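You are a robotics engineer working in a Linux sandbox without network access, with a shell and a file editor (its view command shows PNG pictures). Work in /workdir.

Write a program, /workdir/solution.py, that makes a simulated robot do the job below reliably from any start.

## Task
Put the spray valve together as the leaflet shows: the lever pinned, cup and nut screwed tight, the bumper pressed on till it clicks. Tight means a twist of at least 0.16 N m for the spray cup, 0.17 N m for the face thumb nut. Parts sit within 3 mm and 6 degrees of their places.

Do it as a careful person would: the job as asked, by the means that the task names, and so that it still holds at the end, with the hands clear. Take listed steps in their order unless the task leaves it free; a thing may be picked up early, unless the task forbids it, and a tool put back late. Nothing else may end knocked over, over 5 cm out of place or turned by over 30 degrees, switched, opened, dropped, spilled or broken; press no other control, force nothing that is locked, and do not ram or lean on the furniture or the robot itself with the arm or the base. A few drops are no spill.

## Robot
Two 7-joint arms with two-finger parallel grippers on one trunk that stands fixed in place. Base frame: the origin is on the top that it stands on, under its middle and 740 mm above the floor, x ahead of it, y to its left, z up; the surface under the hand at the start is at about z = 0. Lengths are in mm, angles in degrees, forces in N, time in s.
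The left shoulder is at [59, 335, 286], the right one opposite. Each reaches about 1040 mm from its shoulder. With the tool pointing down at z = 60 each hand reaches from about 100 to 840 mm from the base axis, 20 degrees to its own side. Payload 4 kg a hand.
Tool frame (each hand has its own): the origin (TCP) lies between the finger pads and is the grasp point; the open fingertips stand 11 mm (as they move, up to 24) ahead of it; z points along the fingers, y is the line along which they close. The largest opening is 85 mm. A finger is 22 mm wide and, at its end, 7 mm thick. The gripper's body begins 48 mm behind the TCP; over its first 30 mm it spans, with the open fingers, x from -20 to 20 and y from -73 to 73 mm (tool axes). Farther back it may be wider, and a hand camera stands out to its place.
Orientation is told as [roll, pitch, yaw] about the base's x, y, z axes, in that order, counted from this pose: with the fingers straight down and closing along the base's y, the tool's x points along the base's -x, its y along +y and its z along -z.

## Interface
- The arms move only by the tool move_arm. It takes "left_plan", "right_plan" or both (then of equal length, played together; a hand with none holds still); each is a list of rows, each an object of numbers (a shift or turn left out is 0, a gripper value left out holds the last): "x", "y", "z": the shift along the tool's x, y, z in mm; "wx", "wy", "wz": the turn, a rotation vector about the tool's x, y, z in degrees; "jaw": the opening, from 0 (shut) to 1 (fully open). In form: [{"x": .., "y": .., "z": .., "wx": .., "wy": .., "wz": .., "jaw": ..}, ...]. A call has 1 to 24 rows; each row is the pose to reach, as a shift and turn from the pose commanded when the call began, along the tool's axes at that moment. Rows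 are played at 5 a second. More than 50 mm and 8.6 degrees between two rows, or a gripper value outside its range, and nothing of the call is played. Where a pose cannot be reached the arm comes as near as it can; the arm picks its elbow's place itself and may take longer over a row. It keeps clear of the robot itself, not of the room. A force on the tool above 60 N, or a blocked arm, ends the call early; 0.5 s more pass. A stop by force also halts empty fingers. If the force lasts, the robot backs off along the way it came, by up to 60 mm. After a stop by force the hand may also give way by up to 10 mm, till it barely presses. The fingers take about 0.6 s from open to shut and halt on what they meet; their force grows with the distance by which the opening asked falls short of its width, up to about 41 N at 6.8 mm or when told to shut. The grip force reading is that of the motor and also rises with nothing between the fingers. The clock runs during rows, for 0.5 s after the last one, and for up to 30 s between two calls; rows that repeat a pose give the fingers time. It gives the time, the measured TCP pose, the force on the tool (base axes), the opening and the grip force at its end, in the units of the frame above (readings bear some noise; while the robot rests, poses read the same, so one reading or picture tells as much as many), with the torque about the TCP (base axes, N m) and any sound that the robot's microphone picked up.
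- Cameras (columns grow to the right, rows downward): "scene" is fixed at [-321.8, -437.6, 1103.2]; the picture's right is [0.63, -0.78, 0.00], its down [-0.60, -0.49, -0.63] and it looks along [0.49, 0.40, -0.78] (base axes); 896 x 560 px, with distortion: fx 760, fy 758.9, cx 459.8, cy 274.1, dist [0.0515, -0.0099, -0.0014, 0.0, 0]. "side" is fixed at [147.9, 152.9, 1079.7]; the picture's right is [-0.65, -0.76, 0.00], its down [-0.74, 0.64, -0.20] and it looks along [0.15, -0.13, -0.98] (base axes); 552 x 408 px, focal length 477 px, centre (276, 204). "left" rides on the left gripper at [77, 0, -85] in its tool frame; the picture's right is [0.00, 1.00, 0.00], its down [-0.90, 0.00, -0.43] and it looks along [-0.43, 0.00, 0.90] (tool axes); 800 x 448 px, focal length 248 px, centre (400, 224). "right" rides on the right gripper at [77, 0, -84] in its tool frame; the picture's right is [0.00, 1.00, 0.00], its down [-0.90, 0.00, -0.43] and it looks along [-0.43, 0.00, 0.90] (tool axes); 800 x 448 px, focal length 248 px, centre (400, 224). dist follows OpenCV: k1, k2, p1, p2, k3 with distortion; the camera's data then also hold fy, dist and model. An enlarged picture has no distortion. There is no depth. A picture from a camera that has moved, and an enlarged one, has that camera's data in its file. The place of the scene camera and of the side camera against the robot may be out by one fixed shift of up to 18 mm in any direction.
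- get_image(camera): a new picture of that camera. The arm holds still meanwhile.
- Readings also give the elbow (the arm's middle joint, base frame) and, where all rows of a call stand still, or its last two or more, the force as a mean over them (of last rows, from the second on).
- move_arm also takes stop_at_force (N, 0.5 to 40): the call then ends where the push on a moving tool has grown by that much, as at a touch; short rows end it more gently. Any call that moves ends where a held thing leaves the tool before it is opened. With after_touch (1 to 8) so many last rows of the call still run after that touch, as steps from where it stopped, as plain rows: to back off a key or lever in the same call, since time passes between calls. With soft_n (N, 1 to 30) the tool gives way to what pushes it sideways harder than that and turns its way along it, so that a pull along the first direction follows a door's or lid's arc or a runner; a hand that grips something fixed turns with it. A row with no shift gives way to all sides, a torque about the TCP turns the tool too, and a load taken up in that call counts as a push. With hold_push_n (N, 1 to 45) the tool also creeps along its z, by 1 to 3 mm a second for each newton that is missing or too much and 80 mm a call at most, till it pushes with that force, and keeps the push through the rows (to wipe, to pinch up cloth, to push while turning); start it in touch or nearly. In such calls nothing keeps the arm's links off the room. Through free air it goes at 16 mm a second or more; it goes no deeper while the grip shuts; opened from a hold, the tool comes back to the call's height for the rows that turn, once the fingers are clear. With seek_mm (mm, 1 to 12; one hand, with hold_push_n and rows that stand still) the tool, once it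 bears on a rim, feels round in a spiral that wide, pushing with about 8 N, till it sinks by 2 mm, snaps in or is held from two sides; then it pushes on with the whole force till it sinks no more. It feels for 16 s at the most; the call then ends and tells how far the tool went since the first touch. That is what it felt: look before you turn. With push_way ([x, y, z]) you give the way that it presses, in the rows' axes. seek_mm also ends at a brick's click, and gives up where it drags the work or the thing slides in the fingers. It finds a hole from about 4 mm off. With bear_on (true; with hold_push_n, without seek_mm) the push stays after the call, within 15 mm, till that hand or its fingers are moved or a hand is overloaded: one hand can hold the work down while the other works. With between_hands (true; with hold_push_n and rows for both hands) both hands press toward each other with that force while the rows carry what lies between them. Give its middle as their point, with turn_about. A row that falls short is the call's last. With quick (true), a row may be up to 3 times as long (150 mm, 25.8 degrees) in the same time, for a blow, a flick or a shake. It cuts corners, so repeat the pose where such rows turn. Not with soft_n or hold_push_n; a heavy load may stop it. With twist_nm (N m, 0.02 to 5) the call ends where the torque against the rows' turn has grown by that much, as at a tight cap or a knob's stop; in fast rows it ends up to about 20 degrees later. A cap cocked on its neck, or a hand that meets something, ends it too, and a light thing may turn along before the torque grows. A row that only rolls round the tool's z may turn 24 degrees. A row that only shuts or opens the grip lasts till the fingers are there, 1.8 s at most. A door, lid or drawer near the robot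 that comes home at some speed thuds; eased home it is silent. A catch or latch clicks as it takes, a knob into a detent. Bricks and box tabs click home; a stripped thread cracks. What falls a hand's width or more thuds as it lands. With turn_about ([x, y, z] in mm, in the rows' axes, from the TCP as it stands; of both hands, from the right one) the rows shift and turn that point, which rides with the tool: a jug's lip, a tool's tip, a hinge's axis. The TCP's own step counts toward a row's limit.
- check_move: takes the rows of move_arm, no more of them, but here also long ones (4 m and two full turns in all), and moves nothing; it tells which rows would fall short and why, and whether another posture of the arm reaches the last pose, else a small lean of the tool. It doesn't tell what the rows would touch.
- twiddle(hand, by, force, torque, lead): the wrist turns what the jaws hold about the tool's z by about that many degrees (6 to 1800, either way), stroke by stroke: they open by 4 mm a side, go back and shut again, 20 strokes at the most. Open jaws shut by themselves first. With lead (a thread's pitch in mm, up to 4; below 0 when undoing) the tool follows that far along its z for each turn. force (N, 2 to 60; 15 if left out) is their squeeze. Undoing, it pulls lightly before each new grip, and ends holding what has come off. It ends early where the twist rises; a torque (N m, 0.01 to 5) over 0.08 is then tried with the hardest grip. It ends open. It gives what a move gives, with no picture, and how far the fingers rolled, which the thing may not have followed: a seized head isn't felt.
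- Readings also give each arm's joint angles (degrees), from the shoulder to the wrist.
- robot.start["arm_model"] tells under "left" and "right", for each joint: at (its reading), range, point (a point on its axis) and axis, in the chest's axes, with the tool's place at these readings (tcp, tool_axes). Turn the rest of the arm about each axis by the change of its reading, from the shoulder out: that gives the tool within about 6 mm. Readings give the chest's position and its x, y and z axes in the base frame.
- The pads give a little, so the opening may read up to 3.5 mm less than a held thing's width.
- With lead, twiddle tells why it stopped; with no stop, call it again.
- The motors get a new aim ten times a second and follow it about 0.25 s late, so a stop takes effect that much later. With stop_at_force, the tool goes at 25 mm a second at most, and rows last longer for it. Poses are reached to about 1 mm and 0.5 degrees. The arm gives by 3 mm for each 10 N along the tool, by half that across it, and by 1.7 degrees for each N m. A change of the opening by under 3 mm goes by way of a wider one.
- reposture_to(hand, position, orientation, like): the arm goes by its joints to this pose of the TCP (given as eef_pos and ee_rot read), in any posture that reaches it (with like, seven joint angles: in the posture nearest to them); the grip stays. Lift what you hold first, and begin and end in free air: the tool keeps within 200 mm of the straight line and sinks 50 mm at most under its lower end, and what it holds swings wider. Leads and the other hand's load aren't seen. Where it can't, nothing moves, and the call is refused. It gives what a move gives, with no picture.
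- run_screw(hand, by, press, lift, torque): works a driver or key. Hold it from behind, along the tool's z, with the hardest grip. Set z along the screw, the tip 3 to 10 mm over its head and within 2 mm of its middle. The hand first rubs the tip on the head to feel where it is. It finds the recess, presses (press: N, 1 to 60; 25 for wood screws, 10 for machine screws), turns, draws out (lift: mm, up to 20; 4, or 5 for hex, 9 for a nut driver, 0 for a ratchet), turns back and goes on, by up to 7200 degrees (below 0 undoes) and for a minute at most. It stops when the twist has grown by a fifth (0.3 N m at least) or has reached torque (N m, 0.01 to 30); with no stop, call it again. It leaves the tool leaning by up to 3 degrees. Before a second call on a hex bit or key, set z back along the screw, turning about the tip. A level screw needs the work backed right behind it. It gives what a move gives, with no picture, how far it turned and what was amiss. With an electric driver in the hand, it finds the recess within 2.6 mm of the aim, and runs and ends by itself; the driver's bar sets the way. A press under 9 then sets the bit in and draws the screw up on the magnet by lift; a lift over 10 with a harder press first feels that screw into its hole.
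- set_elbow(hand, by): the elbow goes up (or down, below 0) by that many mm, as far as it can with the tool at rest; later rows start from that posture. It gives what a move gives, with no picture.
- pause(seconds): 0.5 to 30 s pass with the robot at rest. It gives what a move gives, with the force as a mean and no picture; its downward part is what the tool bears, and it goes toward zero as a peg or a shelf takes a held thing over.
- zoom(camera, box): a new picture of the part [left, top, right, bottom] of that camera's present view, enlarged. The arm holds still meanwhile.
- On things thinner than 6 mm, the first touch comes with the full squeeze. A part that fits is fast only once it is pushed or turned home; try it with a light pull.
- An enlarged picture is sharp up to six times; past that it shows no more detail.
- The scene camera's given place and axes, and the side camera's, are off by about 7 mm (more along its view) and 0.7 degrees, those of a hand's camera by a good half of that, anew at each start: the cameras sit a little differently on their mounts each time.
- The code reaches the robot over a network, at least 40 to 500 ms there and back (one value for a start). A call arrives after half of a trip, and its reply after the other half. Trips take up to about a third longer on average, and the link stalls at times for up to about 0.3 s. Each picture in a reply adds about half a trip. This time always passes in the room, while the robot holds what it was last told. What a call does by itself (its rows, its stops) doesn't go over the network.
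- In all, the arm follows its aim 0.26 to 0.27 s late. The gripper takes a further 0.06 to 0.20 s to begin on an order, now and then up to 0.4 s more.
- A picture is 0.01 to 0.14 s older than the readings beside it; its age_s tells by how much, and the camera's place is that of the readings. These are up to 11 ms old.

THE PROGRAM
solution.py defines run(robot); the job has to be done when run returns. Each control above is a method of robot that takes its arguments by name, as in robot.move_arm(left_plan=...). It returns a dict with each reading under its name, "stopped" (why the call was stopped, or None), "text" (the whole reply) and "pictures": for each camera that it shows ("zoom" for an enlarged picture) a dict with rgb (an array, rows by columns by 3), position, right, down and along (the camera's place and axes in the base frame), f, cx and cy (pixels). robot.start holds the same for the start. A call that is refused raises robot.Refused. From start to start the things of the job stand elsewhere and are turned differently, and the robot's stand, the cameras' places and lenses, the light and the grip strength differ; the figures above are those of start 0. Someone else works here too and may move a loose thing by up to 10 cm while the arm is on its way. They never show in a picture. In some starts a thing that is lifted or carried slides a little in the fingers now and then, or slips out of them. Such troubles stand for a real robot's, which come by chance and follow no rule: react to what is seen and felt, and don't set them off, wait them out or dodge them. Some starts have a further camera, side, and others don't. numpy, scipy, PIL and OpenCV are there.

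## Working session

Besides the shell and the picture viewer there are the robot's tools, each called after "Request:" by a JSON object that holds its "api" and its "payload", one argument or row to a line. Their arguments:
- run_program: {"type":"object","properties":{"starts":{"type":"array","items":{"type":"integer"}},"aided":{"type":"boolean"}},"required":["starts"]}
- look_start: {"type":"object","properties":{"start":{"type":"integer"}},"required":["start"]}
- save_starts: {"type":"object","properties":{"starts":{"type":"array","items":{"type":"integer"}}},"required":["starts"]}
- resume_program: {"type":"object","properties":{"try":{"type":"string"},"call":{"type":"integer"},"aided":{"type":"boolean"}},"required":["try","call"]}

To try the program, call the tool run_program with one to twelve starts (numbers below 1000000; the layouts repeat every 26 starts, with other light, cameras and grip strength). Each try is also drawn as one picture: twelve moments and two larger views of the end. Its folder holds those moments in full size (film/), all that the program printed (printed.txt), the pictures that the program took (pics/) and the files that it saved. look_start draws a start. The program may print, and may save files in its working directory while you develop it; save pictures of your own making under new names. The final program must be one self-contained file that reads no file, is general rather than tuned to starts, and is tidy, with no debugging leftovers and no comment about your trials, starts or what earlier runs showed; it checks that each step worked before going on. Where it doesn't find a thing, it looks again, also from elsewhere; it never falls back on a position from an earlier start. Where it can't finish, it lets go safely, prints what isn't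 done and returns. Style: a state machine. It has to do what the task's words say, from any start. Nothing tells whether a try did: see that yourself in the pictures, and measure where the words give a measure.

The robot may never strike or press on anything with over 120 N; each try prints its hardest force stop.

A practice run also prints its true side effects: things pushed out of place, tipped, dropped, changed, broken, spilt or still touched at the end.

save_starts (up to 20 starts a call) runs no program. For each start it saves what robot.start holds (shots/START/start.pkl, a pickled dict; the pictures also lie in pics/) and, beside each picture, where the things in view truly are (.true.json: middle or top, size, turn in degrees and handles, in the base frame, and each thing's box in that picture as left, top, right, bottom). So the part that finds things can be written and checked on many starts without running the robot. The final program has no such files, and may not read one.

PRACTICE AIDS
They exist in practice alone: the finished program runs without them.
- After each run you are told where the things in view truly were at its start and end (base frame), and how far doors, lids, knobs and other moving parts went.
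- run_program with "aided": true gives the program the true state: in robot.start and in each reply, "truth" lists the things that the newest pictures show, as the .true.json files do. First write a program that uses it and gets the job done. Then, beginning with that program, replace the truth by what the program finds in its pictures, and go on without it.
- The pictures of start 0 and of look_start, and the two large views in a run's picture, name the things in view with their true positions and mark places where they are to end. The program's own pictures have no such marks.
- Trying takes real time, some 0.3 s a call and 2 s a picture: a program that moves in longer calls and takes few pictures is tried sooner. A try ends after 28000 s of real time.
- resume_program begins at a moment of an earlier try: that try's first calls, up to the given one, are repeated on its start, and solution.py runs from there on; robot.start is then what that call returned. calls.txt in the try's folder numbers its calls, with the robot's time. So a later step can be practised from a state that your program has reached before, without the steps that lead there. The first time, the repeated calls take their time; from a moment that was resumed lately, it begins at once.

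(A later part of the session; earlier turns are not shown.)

View /workdir/tmp/m.png

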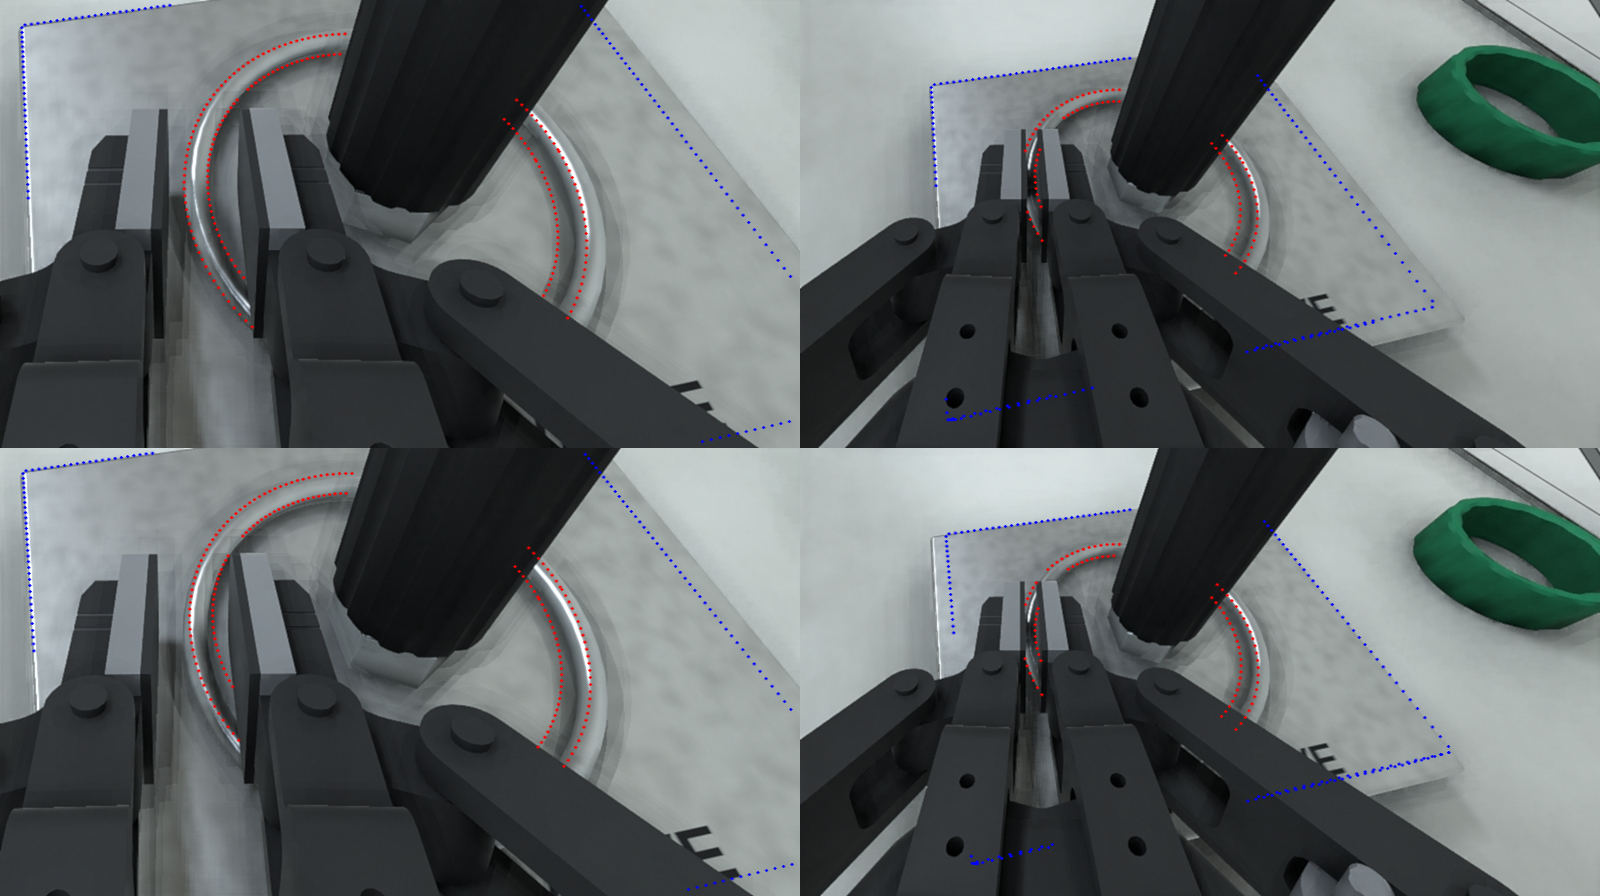

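```bash
cd /workdir && cmp solution.py tmp/solution_062.py && echo same && wc -l solution.py && python tools/lint.py; grep -n "NOTE\|truth\|open(\|imwrite\|np.save\|pickle" solution.py | head; ls src; grep -n "def settle_ring" -A70 solution.py
```

```text
same
2678 solution.py
undefined set()
unused defs []
unused names [] unused attrs set() unused imports set()
unknown attrs set()
unused local edges {'eye'}
unused local edges {'eye'}
long lines []
a_geometry.py
b_kinematics.py
c_camera.py
d_room.py
e_hand.py
f_shapes.py
g_fitting.py
h_parts.py
i_finding.py
j_grips.py
k_bench.py
l_fetching.py
m_places.py
n_job.py
2360:    def settle_ring(self, hand, retreat):
2361-        """Slide the held ring until it is seen to lie evenly round the post, and leave it there."""
2362-        bench = self.bench
2363-        for _ in range(3):
2364-            hand.way_out = [hand.goal @ shift(z=-25.0), hand.goal @ retreat]
2365-            view = hand.look(carry(bench.body, FOOT.skin))
2366-            ring = Sighting(RING, hand.pose @ hand.held, [view], [8, 8, 0, 0, 0, 0], scenery=bench.scenery(RING))
2367-            error = self.ring_error(view, ring.pose)
2368-            if ring.merit < SURE or norm(error) < 0.7:
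2369-                break
2370-            hand.held = inverse(hand.pose) @ ring.pose
2371-            hand.slide(error, 3.0, stop_at_force=4.0)
2372-        self.let_go(hand, 5.5)
2373-        hand.withdraw()
2374-
2375-    def centre_ring(self):
2376-        """See that the ring lies evenly round the body's post, and slide it there if it does not."""
2377-        bench, hand, errors = self.bench, self.worker, []
2378-        bench.note(BODY, raised(bench.body, -bench.body[2, 3]))
2379-        for turns in (range(0, 360, 30), (-150, 180, 150)):
2380-            hand.travel(self.over_valve(hand, 250.0, turns))
2381-            view = hand.look(carry(bench.body, FOOT.skin))
2382-            errors.append(self.ring_error(view, self.sight_fitted(RING, [view], [20, 20, 0, 0, 0, 0])))
2383-        error = np.mean(errors, axis=0)
2384-        if norm(error) < 2.0:
2385-            return self.next_part()
2386-        bench.note_loose(RING, shift(*-error) @ bench.body @ HOMES[RING])
2387-        with self.room.with_also("post", [solid for part, T in bench.assembly() for solid in part.solids(shift(*-error) @ T)]):
2388-            hand = self.worker = self.fetcher.take(RING, None, self.hands, moving_grips)
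2389-        hand.slide(Z)
2390-        self.settle_ring(hand, shift(z=-70.0))
2391-        raise Misfit("the ring lay %.1f mm off" % norm(error))
2392-
2393-    # -- the cartridge, the lever and its pin
2394-
2395-    def slide_in(self, hand, outside, inside):
2396-        """Put the held part into its hole, from one distance to its home to another."""
2397-        part, home = hand.part, self.bench.body @ HOMES[hand.part]
2398-
2399-        def at(gap):
2400-            return home @ shift(x=-gap) @ inverse(hand.held)
2401-
2402-        hand.way_out = [at(outside + 4.0), *hand.way_out]
2403-        hand.approach(at(outside), 6.0, 3.0)
2404-        hand.trim(at(outside), home[:3, 0], 0.3)
2405-        asides = [home[:3, 1:3] @ (radius * heading(angle)[:2]) for radius in (1.0, 2.0) for angle in range(0, 360, 60)]
2406-        if not hand.feed(home[:3, 0], outside - inside, min(4.0, 14.0 - inside), asides):
2407-            raise Trouble("the %s does not go into its hole" % part.name)
2408-
2409-    def back_off(self, hand):
2410-        """Let go of a part that is in its hole, and go behind it."""
2411-        part = hand.part
2412-        hand.way_out = pushing_way(part, self.bench.body)[:1]
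2413-        self.let_go(hand, 9.0)
2414-        hand.slide(-30.0 * (self.bench.body @ HOMES[part])[:3, 0], 10.0)
2415-        hand.withdraw()
2416-
2417-    def insert_cartridge(self):
2418-        hand, way = self.bring(CARTRIDGE)
2419-        hand.other.make_way()
2420-        hand.travel(way[0])
2421-        self.measure(hand)
2422-        hand.way_out = way[:1]
2423-        self.slide_in(hand, 25.0, least_gap(inverse(hand.held)))
2424-        self.back_off(hand)
2425-        return "push_home"
2426-
2427-    def offer_lever(self, hand):
2428-        """Bring the lever's eye between the hinge's ears."""
2429-        bench = self.bench
2430-
```

```bash
cd /workdir && sed -n 1,420p src/n_job.py
```

```text
# ----------------------------------------------------------------- the job

# The parts in the leaflet's order: the state that puts each on, and the one that finishes and checks it.
STEPS = {RING: ("thread_ring", "centre_ring"), CARTRIDGE: ("insert_cartridge", "push_home"), PIN: ("pin_lever", "push_home"),
         LEVER: ("pin_lever", "hang_lever"), STRAINER: ("drop_in", "check_seat"), RESTRICTOR: ("drop_in", "check_seat"),
         CUP: ("start_thread", "tighten"), GASKET: ("drop_in", "check_seat"), FACE: ("drop_in", "check_seat"),
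         NUT: ("start_thread", "tighten"), BUMPER: ("press_on", "check_seat")}
TRIES = 8


class Job:
    """A state machine: each state is a method that gives the name of the next."""

    def __init__(self, robot):
        self.link, self.room = Link(robot), Room()
        self.hands = [Hand(self.link, self.room, side) for side in ("left", "right")]
        self.hands[0].other, self.hands[1].other = self.hands[::-1]
        self.bench = Bench(self.room, self.hands)
        self.fetcher = Fetcher(self.bench)
        # The ring lies loose and the later steps may jolt it, so it is checked once more at the end.
        self.todo, self.troubles = [BODY, *STEPS, RING], collections.Counter()
        self.worker, self.holder = self.hands[0], None
        self.brought, self.supposed = set(), set()

    @property
    def part(self):
        return self.todo[0] if self.todo else None

    def run(self, state="calibrate"):
        while state != "end":
            try:
                state = self.enter(state)
            except (Trouble, self.link.robot.Refused) as trouble:
                print("In %s: %s" % (state, trouble))
                self.troubles[self.part] += 1
                if self.troubles[self.part] >= TRIES + 3:
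                    state = "end"
                elif self.troubles[self.part] >= TRIES or state == "finish":
                    state = "finish"
                else:
                    state = "choose" if isinstance(trouble, Misfit) else "recover"
        undone = ", ".join(part.name for part in STEPS if part in self.todo)
        print("Not done: " + undone if undone else "The spray valve is put together.")

    def enter(self, state):
        return getattr(self, state)()

    def choose(self):
        if self.part is None:
            return "finish"
        return "stand_body" if self.part is BODY else STEPS[self.part][self.part in self.bench.fitted]

    def next_part(self):
        self.todo.pop(0)
        return "choose"

    # -- getting ready

    def calibrate(self):
        """Find how the hands' cameras sit, by the look of their own fingers."""
        self.room.things["unknown"] = [block(np.eye(4), [200, -900, 0], [900, 900, 270])]
        for hand in self.hands:
            best = 0.0
            for rise in (60.0, 60.0, 0.0):
                correction, support = mount_error(hand.zoom([215, 240, 585, 447]))
                if support > best:
                    best, hand.correction = support, correction
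                if best > 0.8:
                    break
                hand.line(raised(hand.goal, rise) @ turn(Z, 20.0))
        return "survey"

    def survey(self):
        """Find all things anew; a part that was fetched and is nowhere clearly seen may be in its place, which its check will tell."""
        bench, part = self.bench, self.part
        merits = bench.survey((BODY, *LOOSE) if part is BODY else (BODY, part, LEVER if part is PIN else BODY))
        if BODY not in bench.places:
            raise Trouble("the valve body has not been found")
        if self.room.things.pop("unknown", None):
            for thing, T in bench.places.items():
                bench.note_cradle(thing, T)
        if RING in bench.places and norm((bench.places[RING] - bench.body)[:2, 3]) < 30.0:
            bench.note_fitted(RING, HOMES[RING])
        elif part in self.brought and merits.get(part, 1.0) < (0.24 if part not in self.supposed else DOUBTFUL):
            self.supposed.add(part)
            bench.note_fitted(part, HOMES[part])
        if part is not BODY and PIN not in bench.fitted:
            self.todo.insert(0, BODY)
        # The hold itself may be at fault, so after every second trouble the part is taken up afresh.
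        if self.troubles[part] % 2 == 0:
            self.empty_hands()
        return "choose"

    def way_to_stand(self):
        """The body's way to a pose on the bare table at which the hands can do all their work."""
        body, loose = self.bench.body, [part.name for part in LOOSE]
        fixed = self.room.solids(("table", BODY.name, *loose))
        spots = [body[:2, 3], *itertools.product(range(220, 441, 20), range(-200, 261, 20))]
        stands = [body] + [shift(*spot) @ turn(Z, yaw) for spot in spots for yaw in (0, -20, 20)]

        def rooms(poses):
            plates = np.array([carry(T, PLATE) for T in poses])
            return clearance(plates, fixed), np.array([clearance(plates, self.room.things.get(name, []), 45.0) for name in loose])

        room, gaps = rooms(stands)
        penalties = np.array([0.2 * norm(T[:2, 3] - [330.0, 60.0]) + abs(bearing(T[:3, 0])) for T in stands])
        penalties += 2.0 * (45.0 - np.maximum(gaps, 8.0)).sum(0)
        order = np.argsort(penalties + 200.0 * (gaps < 8.0).sum(0) + [0.15 * apart(T, body)[0] for T in stands])
        left, right = self.hands
        needs = ((LEVER, LEVER_GRIPS[0], right), (PIN, PIN_GRIPS[0][1], left),
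                 (CARTRIDGE, CARTRIDGE_GRIPS[0][1], left), (RING, ring_grip(45.0), left))
        choices = []
        for k in [k for k in (0, 1, 2, 3, *order) if room[k] >= 8.0]:
            cost = penalties[k]
            for part, grip, hand in needs:
                if cost < np.inf:
                    cost += self.fetcher.best_way(hand, part, fitting_ways(part, stands[k], grip))[0]
            for penalty, way in dragging_ways(body, stands[k]) if cost < np.inf else ():
                room_along, gaps_along = rooms([body, *way])
                if room_along.min() >= min(4.0, room[0] - 1.0):
                    choices.append((cost + penalty + 200.0 * np.sum(gaps_along.min(1) < 8.0) * bool(way), way))
            if len(choices) >= 50:
                break
        if not choices:
            raise Trouble("there is no place to work on the valve body")
        return min(choices, key=lambda row: row[0])[1]

    def clear_way(self, way):
        plates = np.array([carry(T, PLATE) for T in way])
        with self.room.with_also("stand", [block(T, [-100, -85, 0], [100, 85, 18]) for T in way[::-3]]):
            for part in [part for part in LOOSE if part in self.bench.places]:
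                if clearance(plates, self.room.things[part.name]).min() < 8.0:
                    self.fetcher.set_aside(part, self.hands)

    def drag_body(self, way):
        """The body is too heavy to carry, so the hand bears only most of its weight."""
        def dragging(hand, grip):
            return self.fetcher.best_way(hand, BODY, [[T @ grip for T in way[::-3][::-1]]])

        hand = self.worker = self.fetcher.take(BODY, dragging, self.hands)
        pull = dict(hold_push_n=min(20.0, 0.8 * hand.read("grasp_force")), push_way=[0.0, 0.0, -1.0])
        tools = [T @ inverse(hand.held) for T in way]
        hand.play([hand.goal] * 3 + [raised(T, (hand.goal - T)[2, 3]) for T in tools], **pull)
        place = hand.pose @ hand.held
        hand.way_out = [placed(hand.goal, [*hand.goal[:2, 3], hand.way_out[0][2, 3]])]
        hand.release(WIDTHS[BODY] + 25.0)
        self.bench.note(BODY, shift(*place[:2, 3]) @ turn(Z, bearing(place[:3, 0])))
        hand.withdraw()
        self.bench.sight_loose(BODY, hand.look_twice(carry(self.bench.body, BODY.skin), hand.goal, hand.aside(hand.goal)))

    def stand_body(self):
        """Stand the body where both hands get at it, its hinge away from the robot."""
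        for _ in range(9):
            way = self.way_to_stand()
            if not way:
                return self.next_part()
            self.empty_hands()
            self.clear_way(way)
            self.drag_body(way[:16])
        raise Trouble("the valve body does not come to its stand")

    # -- what the steps share

    def bring(self, part, hands=None):
        """Fetch a part; the hand that holds it, and its way onto the body."""
        hand = self.worker = self.fetcher.fetch(part, hands or self.hands)
        self.brought.add(part)
        return hand, self.way(hand)

    def way(self, hand):
        """The way onto the body for what a hand holds; if there is a choice, its camera stays out of the other hand's sight."""
        ways = fitting_ways(hand.part, self.bench.body, inverse(hand.held))
        for choice in ([way for way in ways if way[0][1, 0] * hand.linkage.out > 0.4], ways):
            way = self.fetcher.best_way(hand, hand.part, choice)[1]
            if way is not None:
                return way
        raise Trouble("the %s has come to lie badly in the fingers" % hand.part.name)

    def valve_top(self):
        if CUP in self.bench.fitted:
            return carry(self.bench.body @ HOMES[CUP], CUP.skin)
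        return carry(self.bench.body, HEAD.skin[HEAD.skin[:, 2] > 112.0])

    def over_valve(self, hand, height, turns):
        """The tool upright over the valve, its fingertips at a height, turned from how it is now by one of some angles."""
        hand.other.make_way()
        tips = self.bench.body[:3, 3] + height * Z
        tools = [reaching(pointing(bearing(hand.pose[:3, 0]) + by), tip(self.part), tips) for by in turns]
        way = self.fetcher.best_way(hand, self.part, [[tool] for tool in tools])[1]
        if way is None:
            raise Trouble("the %s hand cannot get over the valve" % hand.side)
        return way[0]

    def measure(self, hand):
        """Look at the valve and at the part in the fingers, with both cameras if that can be."""
        load = carry(hand.pose, hand.load)
        lookers = [hand] + [hand.other] * hand.other.watch(load, self.bench.scenery(hand.part))
        self.bench.sight_valve([looker.look(self.valve_top()) for looker in lookers])
        self.bench.sight_held(hand, [looker.look(load) for looker in lookers])
        hand.other.make_way()

    def offset(self, part, T):
        """Where a part at T is, seen from its home on the body."""
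        return (inverse(self.bench.body @ HOMES[part]) @ T)[:3, 3]

    def let_go(self, hand, gap):
        part = hand.part
        hand.release(WIDTHS[part] + gap)
        self.bench.note_fitted(part, HOMES[part])

    def sight_fitted(self, part, views, spans, start=np.eye(4), pivot=None):
        """The pose of a part on the body; if it is not seen there, it has to be looked for anew."""
        T = self.bench.body @ HOMES[part]
        frame = placed(T, part.centre(T) if pivot is None else pivot)
        try:
            return self.bench.sight(part, T @ start, views, spans, frame, self.bench.scenery(part), 0.13)
        except Trouble:
            self.bench.note_loose(part)
            raise

    # -- the ring

    def thread_ring(self):
        hand, way = self.bring(RING)
        hand.other.make_way()
        hand.travel(way[0])
        self.measure(hand)
        way = self.way(hand)
        hand.way_out = way[:1]
        hand.line(way[0], 10.0)
        hand.trim(way[0], Z, 0.6)
        error = shift(*(hand.goal - way[0])[:3, 3] * [1, 1, 0])
        path = [error @ P for A, B in zip(way, way[1:]) for P in blend(A, B, 8.0, 5.0)]
        if hand.play(path, stop_at_force=5.0)["stopped"] and (hand.pose @ hand.held)[2, 3] > 42.0:
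            hand.way_out = [T for T in way[::-1] if (T @ hand.held)[2, 3] > (hand.pose @ hand.held)[2, 3]]
            raise Trouble("the ring has caught on the body")
        hand.way_out = way[::-1]
        hand.trim(way[-1], Z)
        hand.slide(-14.0 * Z, 2.0, stop_at_force=2.5)
        hand.slide(Z)
        self.settle_ring(hand, shift(y=40.0 * np.sign(inverse(hand.held)[1, 3]), z=-105.0))
        return "centre_ring"

    def ring_error(self, view, ring):
        """The shift that would centre the ring from the pose that a view shows, judged against the body's foot in that view."""
        foot = self.bench.sight(FOOT, self.bench.body, [view], [4, 4, 0, 0, 0, 2], scenery=self.bench.scenery(), least=0.1)
        return (foot - ring)[:3, 3] * [1, 1, 0]

    def settle_ring(self, hand, retreat):
        """Slide the held ring until it is seen to lie evenly round the post, and leave it there."""
        bench = self.bench
        for _ in range(3):
            hand.way_out = [hand.goal @ shift(z=-25.0), hand.goal @ retreat]
            view = hand.look(carry(bench.body, FOOT.skin))
            ring = Sighting(RING, hand.pose @ hand.held, [view], [8, 8, 0, 0, 0, 0], scenery=bench.scenery(RING))
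            error = self.ring_error(view, ring.pose)
            print("NOTE held", error)
            if ring.merit < SURE or norm(error) < 0.7:
                break
            hand.held = inverse(hand.pose) @ ring.pose
            hand.slide(error, 3.0, stop_at_force=4.0)
        self.let_go(hand, 5.5)
        hand.withdraw()

    def centre_ring(self):
        """See that the ring lies evenly round the body's post, and slide it there if it does not."""
        bench, hand, errors = self.bench, self.worker, []
        bench.note(BODY, raised(bench.body, -bench.body[2, 3]))
        for turns in (range(0, 360, 30), (-150, 180, 150)):
            hand.travel(self.over_valve(hand, 250.0, turns))
            view = hand.look(carry(bench.body, FOOT.skin))
            errors.append(self.ring_error(view, self.sight_fitted(RING, [view], [20, 20, 0, 0, 0, 0])))
        print("NOTE ring", *errors)
        error = np.mean(errors, axis=0)
        if norm(error) < 2.0:
            return self.next_part()
        bench.note_loose(RING, shift(*-error) @ bench.body @ HOMES[RING])
        with self.room.with_also("post", [solid for part, T in bench.assembly() for solid in part.solids(shift(*-error) @ T)]):
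            hand = self.worker = self.fetcher.take(RING, None, self.hands, moving_grips)
        hand.slide(Z)
        self.settle_ring(hand, shift(z=-70.0))
        raise Misfit("the ring lay %.1f mm off" % norm(error))

    # -- the cartridge, the lever and its pin

    def slide_in(self, hand, outside, inside):
        """Put the held part into its hole, from one distance to its home to another."""
        part, home = hand.part, self.bench.body @ HOMES[hand.part]

        def at(gap):
            return home @ shift(x=-gap) @ inverse(hand.held)

        hand.way_out = [at(outside + 4.0), *hand.way_out]
        hand.approach(at(outside), 6.0, 3.0)
        hand.trim(at(outside), home[:3, 0], 0.3)
        asides = [home[:3, 1:3] @ (radius * heading(angle)[:2]) for radius in (1.0, 2.0) for angle in range(0, 360, 60)]
        if not hand.feed(home[:3, 0], outside - inside, min(4.0, 14.0 - inside), asides):
            raise Trouble("the %s does not go into its hole" % part.name)

    def back_off(self, hand):
        """Let go of a part that is in its hole, and go behind it."""
        part = hand.part
        hand.way_out = pushing_way(part, self.bench.body)[:1]
        self.let_go(hand, 9.0)
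        hand.slide(-30.0 * (self.bench.body @ HOMES[part])[:3, 0], 10.0)
        hand.withdraw()

    def insert_cartridge(self):
        hand, way = self.bring(CARTRIDGE)
        hand.other.make_way()
        hand.travel(way[0])
        self.measure(hand)
        hand.way_out = way[:1]
        self.slide_in(hand, 25.0, least_gap(inverse(hand.held)))
        self.back_off(hand)
        return "push_home"

    def offer_lever(self, hand):
        """Bring the lever's eye between the hinge's ears."""
        bench = self.bench

        def at(gap):
            return bench.body @ lever_pose(gap, LEVER_SWING) @ inverse(hand.held)

        hand.way_out = [hand.goal]
        hand.approach(at(21.0))
        hinge = carry(bench.body, [HINGE, HINGE + 21.0 * X])
        bench.sight_valve([looker.look(self.valve_top()) for looker in self.hands])
        bench.sight_held(hand, [looker.look(hinge, 22.0) for looker in self.hands])
        hand.line(at(19.0), 5.0)
        hand.trim(at(19.0), bench.body[:3, 0])
        if not hand.feed(-bench.body[:3, 0], 19.0, 2.0, [aside * bench.body[:3, 1] for aside in (1.0, -1.0, 2.0, -2.0, 3.0, -3.0)]):
            raise Trouble("the lever does not go between the hinge's ears")
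        hand.trim(at(0.0), bench.body[:3, 1], 0.25)

    def pin_lever(self):
        bench = self.bench
        if LEVER not in (*bench.places, *dict(bench.in_hand())):
            raise Trouble("the lever has not been found")
        holder = next((hand for hand in self.hands if hand.part is LEVER), None) or self.hands[int(bench.places[LEVER][2, 2] > 0)]
        self.bring(LEVER, [holder])
        setter, _ = self.bring(PIN, [holder.other])
        setter.make_way()
        for hand in (holder, setter):
            hand.travel(self.way(hand)[0])
        setter.way_out = [setter.goal, raised(setter.goal, 70.0)]
        self.offer_lever(holder)
        setter.approach(bench.body @ HOMES[PIN] @ shift(x=-38.0) @ inverse(setter.held), 10.0, 4.0)
        bench.sight_held(setter, [hand.look(carry(setter.pose, setter.load)) for hand in self.hands])
        self.slide_in(setter, 33.0, 10.0)
        holder.part, self.holder = None, holder
        holder.way_out = [holder.goal @ shift(z=-60.0)]
        bench.note_fitted(LEVER, lever_pose(0.0, LEVER_SWING))
        self.back_off(setter)
        return "push_home"

    def push_home(self):
        """Push the cartridge or the pin in with the shut fingers."""
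        part, bench = self.part, self.bench
        way = pushing_way(part, bench.body)
        if self.holder is None:
            self.worker = min((self.worker, self.worker.other), key=lambda hand: self.fetcher.best_way(hand, part, [way])[1] is None)
            self.worker.other.make_way()
        hand, waiting = self.worker, way[0]
        hand.travel(waiting, 0.0)
        for pushes in range(4):
            hand.way_out = [waiting, raised(waiting, 80.0)]
            bench.sight_valve([hand.look(self.valve_top())])
            home = bench.body @ HOMES[part]
            view = hand.look(carry(home, part.skin), 14.0)
            gap = -self.offset(part, self.sight_fitted(part, [view], [7, 0.7, 0.7, 0, 0, 1], shift(x=-5.0)))[0]
            if pushes and gap < 2.0:
                hand.withdraw()
                return self.next_part()
            hand.approach(pushing(part, bench.body, gap + 3.0), 6.0)
            hand.line(pushing(part, bench.body, -3.0), 1.0, stop_at_force=3.0 + pushes)
            hand.press(home[:3, 0], 5.0 + pushes)
            hand.line(waiting, 10.0)
        raise Trouble("the %s does not go home" % part.name)

    def hang_lever(self):
        """Let the pinned lever down gently, and see that it hangs from the hinge."""
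        hand, body = self.holder or self.worker, self.bench.body
        lever = carry(body @ HOMES[LEVER], LEVER.skin)
        hand.other.make_way()
        if self.holder:
            hand.set_fingers(WIDTHS[LEVER] + 5.0)
            hand.play(hanging_way(body, hand.goal))
            hand.way_out, self.holder = [hand.goal @ shift(z=-70.0)], None
            hand.set_fingers(WIDTHS[LEVER] + 14.0)
            hand.withdraw()
        else:
            hand.watch(lever, self.bench.scenery(LEVER))
        self.bench.note_fitted(LEVER, HOMES[LEVER])
        self.sight_fitted(LEVER, [hand.look(lever)], [1.5, 1.5, 1.5, 0, 0, 8], pivot=carry(body, HINGE))
        return self.next_part()

    # -- the parts that go on from above

    def lower_on(self):
        """Fetch the part and lower it onto the valve as far as it goes by itself."""
        part, (mouth, entered, seat) = self.part, HEIGHTS[self.part]
        hand, way = self.bring(part)
        hand.other.make_way()
        yaw = placed(way[0] @ hand.held, 0.0)
        hand.travel(shift(*-30.0 * way[0][:2, 0]) @ way[0])
        self.measure(hand)
        if apart(yaw @ inverse(hand.held), way[0])[1] > 25.0:
            raise Misfit("the %s lies in the fingers at another angle" % part.name)

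        def at(height):
            return placed(yaw, self.bench.body[:3, 3] + height * Z) @ inverse(hand.held)

        def is_in():
            return (hand.pose @ hand.held)[2, 3] < entered or carry(hand.pose, tip(part))[2] < SPIGOT_TOP + 1.0

        hand.way_out = [at(max(mouth, 214.0 * (CUP in self.bench.fitted)) + 45.0)]
        hand.line(at(mouth + 35.0), 15.0)
```

```bash
cd /workdir && sed -n 420,800p src/n_job.py; ls tools tmp | head -120; ls -d runs/* 2>/dev/null | tail -20; ls
```

```text
        hand.line(at(mouth + 35.0), 15.0)
        for _ in range(3):
            hand.approach(at(mouth + 3.5), 6.0, 3.0)
            hand.trim(at(mouth + 3.5), Z, 0.3)
            hand.slide((seat - mouth - 5.0) * Z, 1.5, stop_at_force=3.0)
            # The gasket is held too shallowly to feel for the bore with it; it is let go where it touches.
            if part is GASKET or is_in():
                return hand
            hand.press(-Z, 6.0, seek_mm=3.0)
            if is_in():
                return hand
            hand.slide(5.0 * Z, stop_at_force=10.0)
        raise Trouble("the %s does not go into its place" % part.name)

    def drop_in(self):
        hand = self.lower_on()
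        self.let_go(hand, 9.0)
        hand.withdraw()
        return "check_seat"

    def clicked(self):
        return [sound for sound in self.link.sounds if sound in ("snap", "click", "pop")][-1:] in (["snap"], ["click"])

    def press_on(self):
        self.link.sounds.clear()
        hand = self.lower_on()
        for force in (8.0, 14.0, 20.0, 28.0):
            if not self.clicked():
                hand.slide(-14.0 * Z, 1.0, stop_at_force=force)
        self.let_go(hand, 14.0)
        hand.withdraw()
        return "check_seat"

    def start_thread(self):
        """Give the part a first turn onto its thread under a light push, before letting go of it."""
        hand = self.lower_on()
        upright = hand.pose[2, 2] < -0.95
        if upright:
            axis, start = shift(*(hand.pose @ hand.held)[:3, 3]), raised(hand.goal, -1.5)
            hand.play([about(axis, turn(Z, -by)) @ start for by in np.linspace(0.0, FIRST_TURN, 13)], twist_nm=0.15)
        hand.way_out = [raised(hand.goal, 55.0)]
        self.let_go(hand, 14.0)
        if not upright:
            hand.withdraw()
        return "tighten"

    def look_down(self, hand, opening=None):
        """Pictures of the valve's top from two sides, which set the valve's place right; the hand ends upright over it."""
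        part, (mouth, _, seat) = self.part, HEIGHTS[self.part]
        above = self.over_valve(hand, max(seat + part.high[2], mouth) + 40.0, range(0, 360, 30))
        points = np.vstack([carry(self.bench.body @ HOMES[part], part.skin), self.valve_top()[self.valve_top()[:, 2] > 160.0]])
        views = hand.look_twice(points, hand.aside(above), above, opening)
        self.bench.sight_valve(views)
        return views

    def tighten(self):
        hand, part = self.worker, self.part
        if not hand.way_out:
            self.sight_fitted(part, self.look_down(hand, WIDTHS[part] + 14.0), [1, 1, 4, 0, 0, 0], shift(z=3.0))
            hand.way_out = [hand.goal]
        tips = [*self.bench.body[:2, 3], HEIGHTS[part][2] + TIP_HEIGHTS[part][0] + 3.0]
        for twist in TWISTS:
            tool = reaching(pointing(bearing(hand.pose[:3, 0])), tip(part), tips)
            hand.approach(tool, 6.0)
            hand.trim(tool, within=0.4)
            reply = hand.work("twiddle", by=1440, lead=PITCHES[part], torque=twist)
            hand.way_out = [raised(hand.goal, 55.0)]
            hand.set_fingers(WIDTHS[part] + 14.0)
            if "torque asked" in (reply["stopped"] or ""):
                hand.withdraw()
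                return "check_seat"
            if "on nothing" in (reply["stopped"] or ""):
                break
        raise Trouble("the %s does not get tight" % part.name)

    def sight_on_top(self, part, views):
        """The pose of a part that was put on from above: in its place, or else astray on the valve's top."""
        (mouth, _, seat), home, scenery = HEIGHTS[part], self.bench.body @ HOMES[part], self.bench.scenery(part)
        best = Sighting(part, raised(home, 1.0), views, [1, 1, 4, 0, 0, 0], scenery=scenery)
        if shows_paint(part, "brass", best.pose, views, scenery) if part is STRAINER else best.merit > 0.4 and best.pose[2, 3] < seat + 2.5:
            return best.pose
        for place in [0.5 * (mouth - seat) * Z, *(6.0 * heading(way) + (mouth - seat) * Z for way in range(0, 360, 60))]:
            astray = Sighting(part, shift(*place) @ home, views, [4, 4, 3, 12, 12, 0], scenery=scenery)
            best = astray if astray.merit > 1.15 * best.merit else best
        if best.merit < DOUBTFUL or part is STRAINER and best.pose[2, 3] < seat + 10.0:
            self.bench.note_loose(part)
            raise Trouble("the %s is not seen on the valve" % part.name)
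        return best.pose

    def check_seat(self):
        """See that the part sits in its place; one that does not is taken off and put on anew."""
        part = self.part
        seen = self.sight_on_top(part, self.look_down(self.worker))
        aside, rise = norm(self.offset(part, seen)[:2]), seen[2, 3] - HEIGHTS[part][2]
        print("NOTE %s %.1f %.1f" % (part.name.split()[-1][:4], aside, rise))
        if aside < 2.5 and rise < (6.0 if part in (STRAINER, RESTRICTOR) else 2.5) and (part is not BUMPER or self.clicked()):
            return self.next_part()
        if part is GASKET and self.troubles[part] % 4 < 3:
            self.nudge(self.worker, seen)
        elif part not in PITCHES:
            self.bench.note_loose(part, seen)
        raise Misfit("the %s does not sit in its place" % part.name)

    def nudge(self, hand, seen):
        """Push a gasket that has stayed on the cup's rim into the bore, by shutting the fingers round the valve's axis."""
        rim, offset = self.bench.body[:3, 3] + HEIGHTS[GASKET][0] * Z, (seen - self.bench.body)[:3, 3] * [1, 1, 0]
        along = bearing(offset - 20.0 * seen[:3, 2]) - bearing(hand.pose[:3, 0])
        above = self.over_valve(hand, rim[2] + 30.0, (along + 90.0, along - 90.0))
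        openings = np.arange(37.0, 55.0 + 2.0 * norm(offset), 4.0)[::-1]
        tools = [reaching(above, tip_reach(opening) * Z, rim + 2.0 * Z) for opening in openings]
        hand.travel(above, openings[0])
        hand.way_out = [above]
        hand.approach(tools[0], 6.0, 3.0)
        hand.trim(tools[0])
        for tool, opening in zip(tools[1:], openings[1:]):
            hand.line(tool, opening=opening)
        hand.set_fingers(openings[0])
        hand.withdraw()

    # -- ending, and starting anew

    def empty_hands(self):
        for hand in self.hands:
            if hand.part:
                self.fetcher.put_down(hand, self.fetcher.setting(hand.part, self.hands))

    def clear_hands(self):
        if self.holder:
            self.holder.release(WIDTHS[LEVER] + 14.0)
            self.holder = None
            self.bench.note_fitted(LEVER, HOMES[LEVER])
        for hand in (self.worker, self.worker.other):
            if hand.part in (BODY, None) and hand.read("grasp_force") > 5.0:
                hand.release(hand.opening + 14.0)
            hand.withdraw()
        for hand in (self.worker, self.worker.other):
            hand.make_way()

    def recover(self):
        self.bench.fallen.add(self.part)
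        self.clear_hands()
        return "survey"

    def finish(self):
        """Set down what the hands may still hold, and take them clear of the work."""
        self.clear_hands()
        self.empty_hands()
        self.clear_hands()
        return "end"


def run(robot):
    Job(robot).run()
tmp:
b1.py
b2.py
b3.py
b4.py
bodies.py
c.py
c1.py
c2.py
conf.json
corr36.pkl
crad.py
cs.py
d.py
e.py
e1.py
e2.py
e3.py
e4.py
exp.py
exp_gasket.py
grip0.pkl
grip1.pkl
k.py
lay.py
ld.py
lf.py
lf2.py
m.png
m2.png
o1
o2
p1.py
p1.txt
p2.py
p2.txt
p3.py
p4.py
pb.pkl
plan.py
plan2.py
q.py
q1.py
q2.py
q3.py
q4.py
q5.py
q6.py
q7.py
rim.py
ringdata.pkl
s.py
s2.py
solution_062.py
src_044
src_048
src_049
src_053
src_057
src_060
src_061
src_062
stand.py
t.py
t1.py
t2.py
t3.py
t4.py
tb.py
tp.py
tp2.py
why.py
why2.py

tools:
L.py
ba.py
dev.py
dev_old.py
ed.py
geo.py
gripmodel.py
gripmodel2.py
gripmodel3.py
last.sh
lg.sh
lib0.py
lint.py
mk.sh
mon.sh
montage.py
pr.sh
st.py
st.sh
tm.py
runs/061_start56
runs/061_start57
runs/061_start58
runs/061_start72
runs/062_start59
runs/062_start60
runs/062_start62
runs/062_start63
runs/062_start64
runs/062_start65
runs/062_start66
runs/062_start67
runs/063_start1016
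runs/063_start20003
runs/063_start300010
runs/063_start68
runs/063_start69
runs/063_start70
runs/063_start71
runs/063_start777761
__pycache__
exp
log.txt
pics
runs
shots
solution.py
src
start0
tmp
tools
```

```bash
cd /workdir && for d in runs/062* runs/063* runs/061*; do echo "== $d"; grep -i "ring\|held" $d/printed.txt | cut -c1-160; done; ls runs/063_start70; ls runs/063_start70/pics | wc -l; cat tools/dev.py | head -80; ls -t tmp/*.py | head -5
```

```text
== runs/062_start59
== runs/062_start60
== runs/062_start62
== runs/062_start63
In centre_ring: the ring lay 2.6 mm off
== runs/062_start64
== runs/062_start65
In centre_ring: the ring lay 2.2 mm off
== runs/062_start66
In centre_ring: the ring lay 2.5 mm off
In centre_ring: the ring lay 2.1 mm off
== runs/062_start67
In thread_ring: the hold-open ring has left the fingers
== runs/063_start1016
In centre_ring: the ring lay 2.2 mm off
== runs/063_start20003
== runs/063_start300010
In centre_ring: the ring lay 2.4 mm off
In centre_ring: the ring lay 3.2 mm off
== runs/063_start68
== runs/063_start69
== runs/063_start70
In centre_ring: the ring lay 2.7 mm off
In centre_ring: the ring lay 2.4 mm off
In centre_ring: the ring lay 3.9 mm off
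In centre_ring: the ring lay 5.0 mm off
In centre_ring: the ring lay 2.6 mm off
In centre_ring: the ring lay 2.2 mm off
== runs/063_start71
== runs/063_start777761
== runs/061_start51
== runs/061_start52
== runs/061_start53
== runs/061_start55
== runs/061_start56
== runs/061_start57
== runs/061_start58
== runs/061_start72
calls.txt
film
film.png
pics
printed.txt
solution.py
412


# ---- development aids (not part of the final program)
import time as _time, pickle as _pickle, os as _os, json as _json
np.set_printoptions(suppress=True, precision=2, linewidth=220)
TRUTH, _count, _job = {}, [0], [None]
_plain_call = Link.call
_say = print


def print(*words):
    line = " ".join(map(str, words))
    with open("log.txt", "a") as f:
        f.write(line + "\n")
    if line.startswith(("Not done", "The spray")):
        _say(line[:60])
        import resource
        print("MEM %d MB" % (resource.getrusage(0).ru_maxrss // 1024))


_ALL = {p.name: p for p in (LEAFLET, TRAY, BODY, HEAD, FOOT, *LOOSE)}


def _note_truth(reply):
    for t in reply.get("truth") or []:
        TRUTH[t["name"].split()[-1]] = dict(t, at=_count[0])


def _f(v, d=1):
    return "[" + ",".join("%.*f" % (d, x) for x in v) + "]"


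def _logged_call(self, name, **arguments):
    t0 = _time.time()
    _count[0] += 1
    try:
        reply = _plain_call(self, name, **arguments)
    except self.robot.Refused as e:
        print("#%d %s REFUSED %s %s" % (_count[0], name, " ".join(_f(arguments[k], 0) for k in ("position", "orientation", "like") if k in arguments), str(e)[:200]))
        _count[0] -= 1
        raise
    _note_truth(reply)
    side = arguments.get("hand") or arguments.get("camera") or ("left" if "left_plan" in arguments else "right")
    opts = " ".join("%s=%s" % (k[:9], _f(v) if isinstance(v, list) else v) for k, v in arguments.items() if not k.endswith("_plan") and k not in ("hand", "camera", "like", "box", "position", "orientation"))
    if name == "check_move":
        print("#%d check %s" % (_count[0], reply["text"][:400].replace("\n", " | ")))
    elif name in ("get_image", "zoom"):
        print("#%d %s %s" % (_count[0], name, side))
    else:
        r = self.readings
        n = len(arguments.get(side + "_plan", []))
        print("#%d %s %s%s %s p=%s r=%s F=%s w=%.1f q=%s t=%.0f (%.0fs)%s" % (
            _count[0], name.replace("move_arm", "mv").replace("reposture_to", "rp"), side[0], n or "", opts, _f(r[side + "_eef_pos"]), _f(r[side + "_ee_rot"], 0), _f(r[side + "_contact_force"]),
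            r[side + "_gripper_width"], _f(r[side + "_joint angles"], 0), r["time_s"], _time.time() - t0,
            " STOP: %s" % reply["stopped"].split("; the commanded")[0][:150] if reply["stopped"] else ""))
        known = ("time_s", "left_", "right_", "chest", "left joints", "right joints", "truth", "stops so far", "stopped")
        extra = [l for l in reply["text"].split("\n") if l.strip() and not l.startswith(known)]
        if extra: print("    TEXT:", " | ".join(extra)[:400])
    return reply


Link.call = _logged_call
_plain_sighting = Sighting.__init__
_plain_zoom = Hand.zoom


def _zoom(self, box):
    view = _plain_zoom(self, box)
    view.number, view.side = _count[0], self.side
    return view


Hand.zoom = _zoom


def _sighting(self, part, T, views, spans, frame=None, scenery=(), *more, **named):
    t0 = _time.process_time()
    _plain_sighting(self, part, T, views, spans, frame, scenery, *more, **named)
    key = "body" if part in (HEAD, FOOT) else part.name.split()[-1]
    t = TRUTH.get(key)
tmp/t4.py
tmp/t3.py
tmp/cs.py
tmp/solution_062.py
tmp/e2.py
```

```bash
cd /workdir && grep -n "ring_grip\|def moving_grips\|RING" src/[h-m]*.py | head -60; grep -n "def ring_grip" -A22 src/j_grips.py; grep -n "def moving_grips" -A25 src/*.py; grep -n "SURE\|DOUBTFUL" src/*.py
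```

```text
src/h_parts.py:74:RING = Part("hold-open ring", [Hoop(38.9, 2.5)], round_about=Z, levels=(0.0, 12.0))
src/j_grips.py:6:WIDTHS = {BODY: 29.9, RING: 6.5, CARTRIDGE: 21.0, PIN: 15.6, LEVER: 9.9, STRAINER: 13.2, RESTRICTOR: 12.8, CUP: 53.3,
src/j_grips.py:15:CRADLES = {RING: [([-48, y - 3.5, 0], [48, y + 3.5, 12]) for y in (-18, 18)],
src/j_grips.py:31:def ring_grip(lean):
src/j_grips.py:33:    return reaching(pointing(180.0, lean), tip(RING, -11.0), [0.0, 38.9, -8.3])
src/j_grips.py:114:def ring_grips(T, leans):
src/j_grips.py:115:    return [(15.0 * lift + lean - 45.0, T @ turn(Z, yaw), raised(grip, lift), WIDTHS[RING] + 7.5) for yaw in range(0, 360, 10)
src/j_grips.py:116:            for lean in leans for grip in (ring_grip(lean), mirrored(ring_grip(lean))) for lift in (0.0, 2.0, 4.5, 7.0)]
src/j_grips.py:130:    if part is RING:
src/j_grips.py:131:        return ring_grips(T, (45.0,))
src/j_grips.py:135:def moving_grips(part, T):
src/j_grips.py:138:    if part is RING:
src/j_grips.py:139:        return ring_grips(T, (45.0, 55.0, 65.0))
src/k_bench.py:5:LOOSE = (RING, LEVER, BUMPER, CUP, GASKET, FACE, CARTRIDGE, PIN, NUT, RESTRICTOR, STRAINER)
src/l_fetching.py:125:        shallow = part in (RING, STRAINER) and depth < 4.0
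src/m_places.py:13:HOMES = {RING: shift(z=21.5), CARTRIDGE: shift(22.0, 0.0, BORE[2]) @ turn(Z, 180.0), LEVER: lever_pose(0.0, 0.0),
src/m_places.py:21:RING_WAY = [shift(x, y, z) @ turn(Z, grip - 90.0) @ turn(X, -roll) @ turn(Y, pitch) for x, y, z, grip, roll, pitch in (
src/m_places.py:53:    if part is RING:
src/m_places.py:54:        return [[body @ (T if grip[1, 3] > 0 else mirrored(T)) @ grip for T in RING_WAY]]
31:def ring_grip(lean):
32-    """The fingers on either side of the ring's wire, leaning along it."""
33-    return reaching(pointing(180.0, lean), tip(RING, -11.0), [0.0, 38.9, -8.3])
34-
35-
36-def end_grips(part, *rows):
37-    """Grips on a long part's back end; the rows give the penalty, the lean and the place of the fingers' rear corner."""
38-    return [(penalty, reaching(pointing(0.0, lean), tip(part, -11.0), [x, 0.0, z])) for penalty, lean, x, z in rows]
39-
40-
41-# The pin and the cartridge are taken clear of the posts of their cradles, or of the table.
42-CARTRIDGE_GRIPS = end_grips(CARTRIDGE, (0, 35, -22.3, -12.3), (40, 28, -25.0, -11.3), (30, 45, -16.5, -11.0),
43-                            (70, 35, -17.0, -6.8), (70, 45, -13.5, -6.8))
44-PIN_GRIPS = end_grips(PIN, (0, 0, -18.5, -5.5), (20, -10, -18.5, -2.5), (45, -20, -18.5, 1.0))
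45-LEVER_GRIPS = [turn(X, 90.0 - 90.0 * side) @ reaching(pointing(4.5 * side), tip(LEVER), [-37.5, -10.8 * side, -6.0])
46-               for side in (1, -1)]
47-BODY_GRIPS = [placed(pointing(camera), 140.0 * Z) for camera in (0.0, 180.0)]
48-
49-
50-def leaned(part, grip, lean):
51-    """An upright grip with the tool leaning about the line along which the fingers close; they reach as low as before."""
52-    return grip @ shift(x=11.0 * lean / 45.0) @ about(shift(*tip(part, -11.0 * np.sign(lean))), turn(Y, lean))
53-
--
114:def ring_grips(T, leans):
115-    return [(15.0 * lift + lean - 45.0, T @ turn(Z, yaw), raised(grip, lift), WIDTHS[RING] + 7.5) for yaw in range(0, 360, 10)
116-            for lean in leans for grip in (ring_grip(lean), mirrored(ring_grip(lean))) for lift in (0.0, 2.0, 4.5, 7.0)]
117-
118-
119-def working_grips(part, T):
120-    """The grips with which a part that lies so can be put straight into its place."""
121-    if part is BODY:
122-        return [(0.0, T, grip, WIDTHS[part] + 25.0) for grip in BODY_GRIPS]
123-    if on_edge(part, T):
124-        return []
125-    if part is LEVER:
126-        return lying_grips(part, T, [(-5.0 * lean, leaned(part, LEVER_GRIPS[int(T[2, 2] < 0)], lean)) for lean in (0.0, -5.0, -10.0)],
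127-                           (0.0, 2.0, 4.0))
128-    if part.round_about is X:
129-        return lying_grips(part, T, PIN_GRIPS if part is PIN else CARTRIDGE_GRIPS, (0.0, 1.5, 3.0))
130-    if part is RING:
131-        return ring_grips(T, (45.0,))
132-    return upright_grips(part, T, (0.0, -7.0, 7.0)) + fallen_grips(part, T, TIP_HEIGHTS[part][0])
133-
134-
135-def moving_grips(part, T):
136-    """Further grips, which will do for moving a part to a better place."""
src/j_grips.py:135:def moving_grips(part, T):
src/j_grips.py-136-    """Further grips, which will do for moving a part to a better place."""
src/j_grips.py-137-    leans = (0.0, -15.0, 15.0, -30.0, 30.0, -45.0, 45.0)
src/j_grips.py-138-    if part is RING:
src/j_grips.py-139-        return ring_grips(T, (45.0, 55.0, 65.0))
src/j_grips.py-140-    if part in TIP_HEIGHTS:
src/j_grips.py-141-        return upright_grips(part, T, leans) + fallen_grips(part, T, -4.0) + (brim_grips(part, T) if part is STRAINER else [])
src/j_grips.py-142-    if on_edge(part, T):
src/j_grips.py-143-        return edge_grips(T)
src/j_grips.py-144-    if part is LEVER or part.round_about is X:
src/j_grips.py-145-        grip = LEVER_GRIPS[int(T[2, 2] < 0)] if part is LEVER else reaching(pointing(0.0), tip(part), [-7.5, 0.0, -5.5])
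src/j_grips.py-146-        grips = [(2.0 * abs(lean), leaned(part, grip @ turn(Z, by), lean)) for by in (0.0, 180.0) for lean in leans[:5]
src/j_grips.py-147-                 if part is not PIN or lean * (90.0 - by) <= 0.0]
src/j_grips.py-148-        return lying_grips(part, T, grips, (0.0, 1.5))
src/j_grips.py-149-    return working_grips(part, T)
src/j_grips.py-150-
src/j_grips.py-151-
src/j_grips.py-152-def rest_for(part, grip):
src/j_grips.py-153-    """How a part that is held so is best set down; a round one as near to upright as the tool allows."""
src/j_grips.py-154-    back = -grip[:3, 2]
src/j_grips.py-155-    if part.round_about is not Z:
src/j_grips.py-156-        return part.resting(np.sign(back[2]) * Z)
src/j_grips.py-157-    ups = [R[2, 2] * Z + abs(R[2, 0]) * unit(back * [1, 1, 0]) for R in part.rests] + [-Z] * (part in MARKS)
src/j_grips.py-158-    return part.resting(max(ups, key=lambda up: up[2] + 9.0 * min(up @ back - 0.6, 0.0)))
src/i_finding.py:6:SURE, DOUBTFUL, FAINT = 0.3, 0.17, 0.06  # merits of a sighting
src/i_finding.py:203:        if look_again and rows and rows[0][0] < SURE:
src/k_bench.py:134:        if len(part.rests) > 1 and best[0] < (0.5 if part in self.fallen else SURE):
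src/k_bench.py:135:            lying = survey.find(part, allowed, known, part.rests[1:], look_again if best[0] < SURE else None)
src/k_bench.py:150:            for part in [part for part, merit in merits.items() if merit < SURE]:
src/k_bench.py:151:                known = self.fixtures + self.in_hand() + (self.assembly() if merits.get(BODY, 0.0) >= SURE else [])
src/k_bench.py:152:                known += [(other, self.places[other]) for other in LOOSE if merits.get(other, 0.0) >= SURE]
src/k_bench.py:154:                if merit > max(merits[part], DOUBTFUL):
src/k_bench.py:157:            if complete and all(merits.get(part, 1.0) >= SURE for part in needed):
src/k_bench.py:179:    def sight(self, part, T, views, spans, frame=None, scenery=(), least=DOUBTFUL):
src/k_bench.py:202:        if part is not BODY and (part in self.fallen or best.merit < SURE):
src/k_bench.py:206:        if part.round_about is Z and best.merit < SURE:
src/k_bench.py:210:        if best.merit < (0.25 if part is BODY else DOUBTFUL):
src/k_bench.py:240:            if best.merit > SURE:
src/k_bench.py:242:        if best.merit < DOUBTFUL:
src/n_job.py:86:        elif part in self.brought and merits.get(part, 1.0) < (0.24 if part not in self.supposed else DOUBTFUL):
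src/n_job.py:260:            if ring.merit < SURE or norm(error) < 0.7:
src/n_job.py:504:        if best.merit < DOUBTFUL or part is STRAINER and best.pose[2, 3] < seat + 10.0:
```

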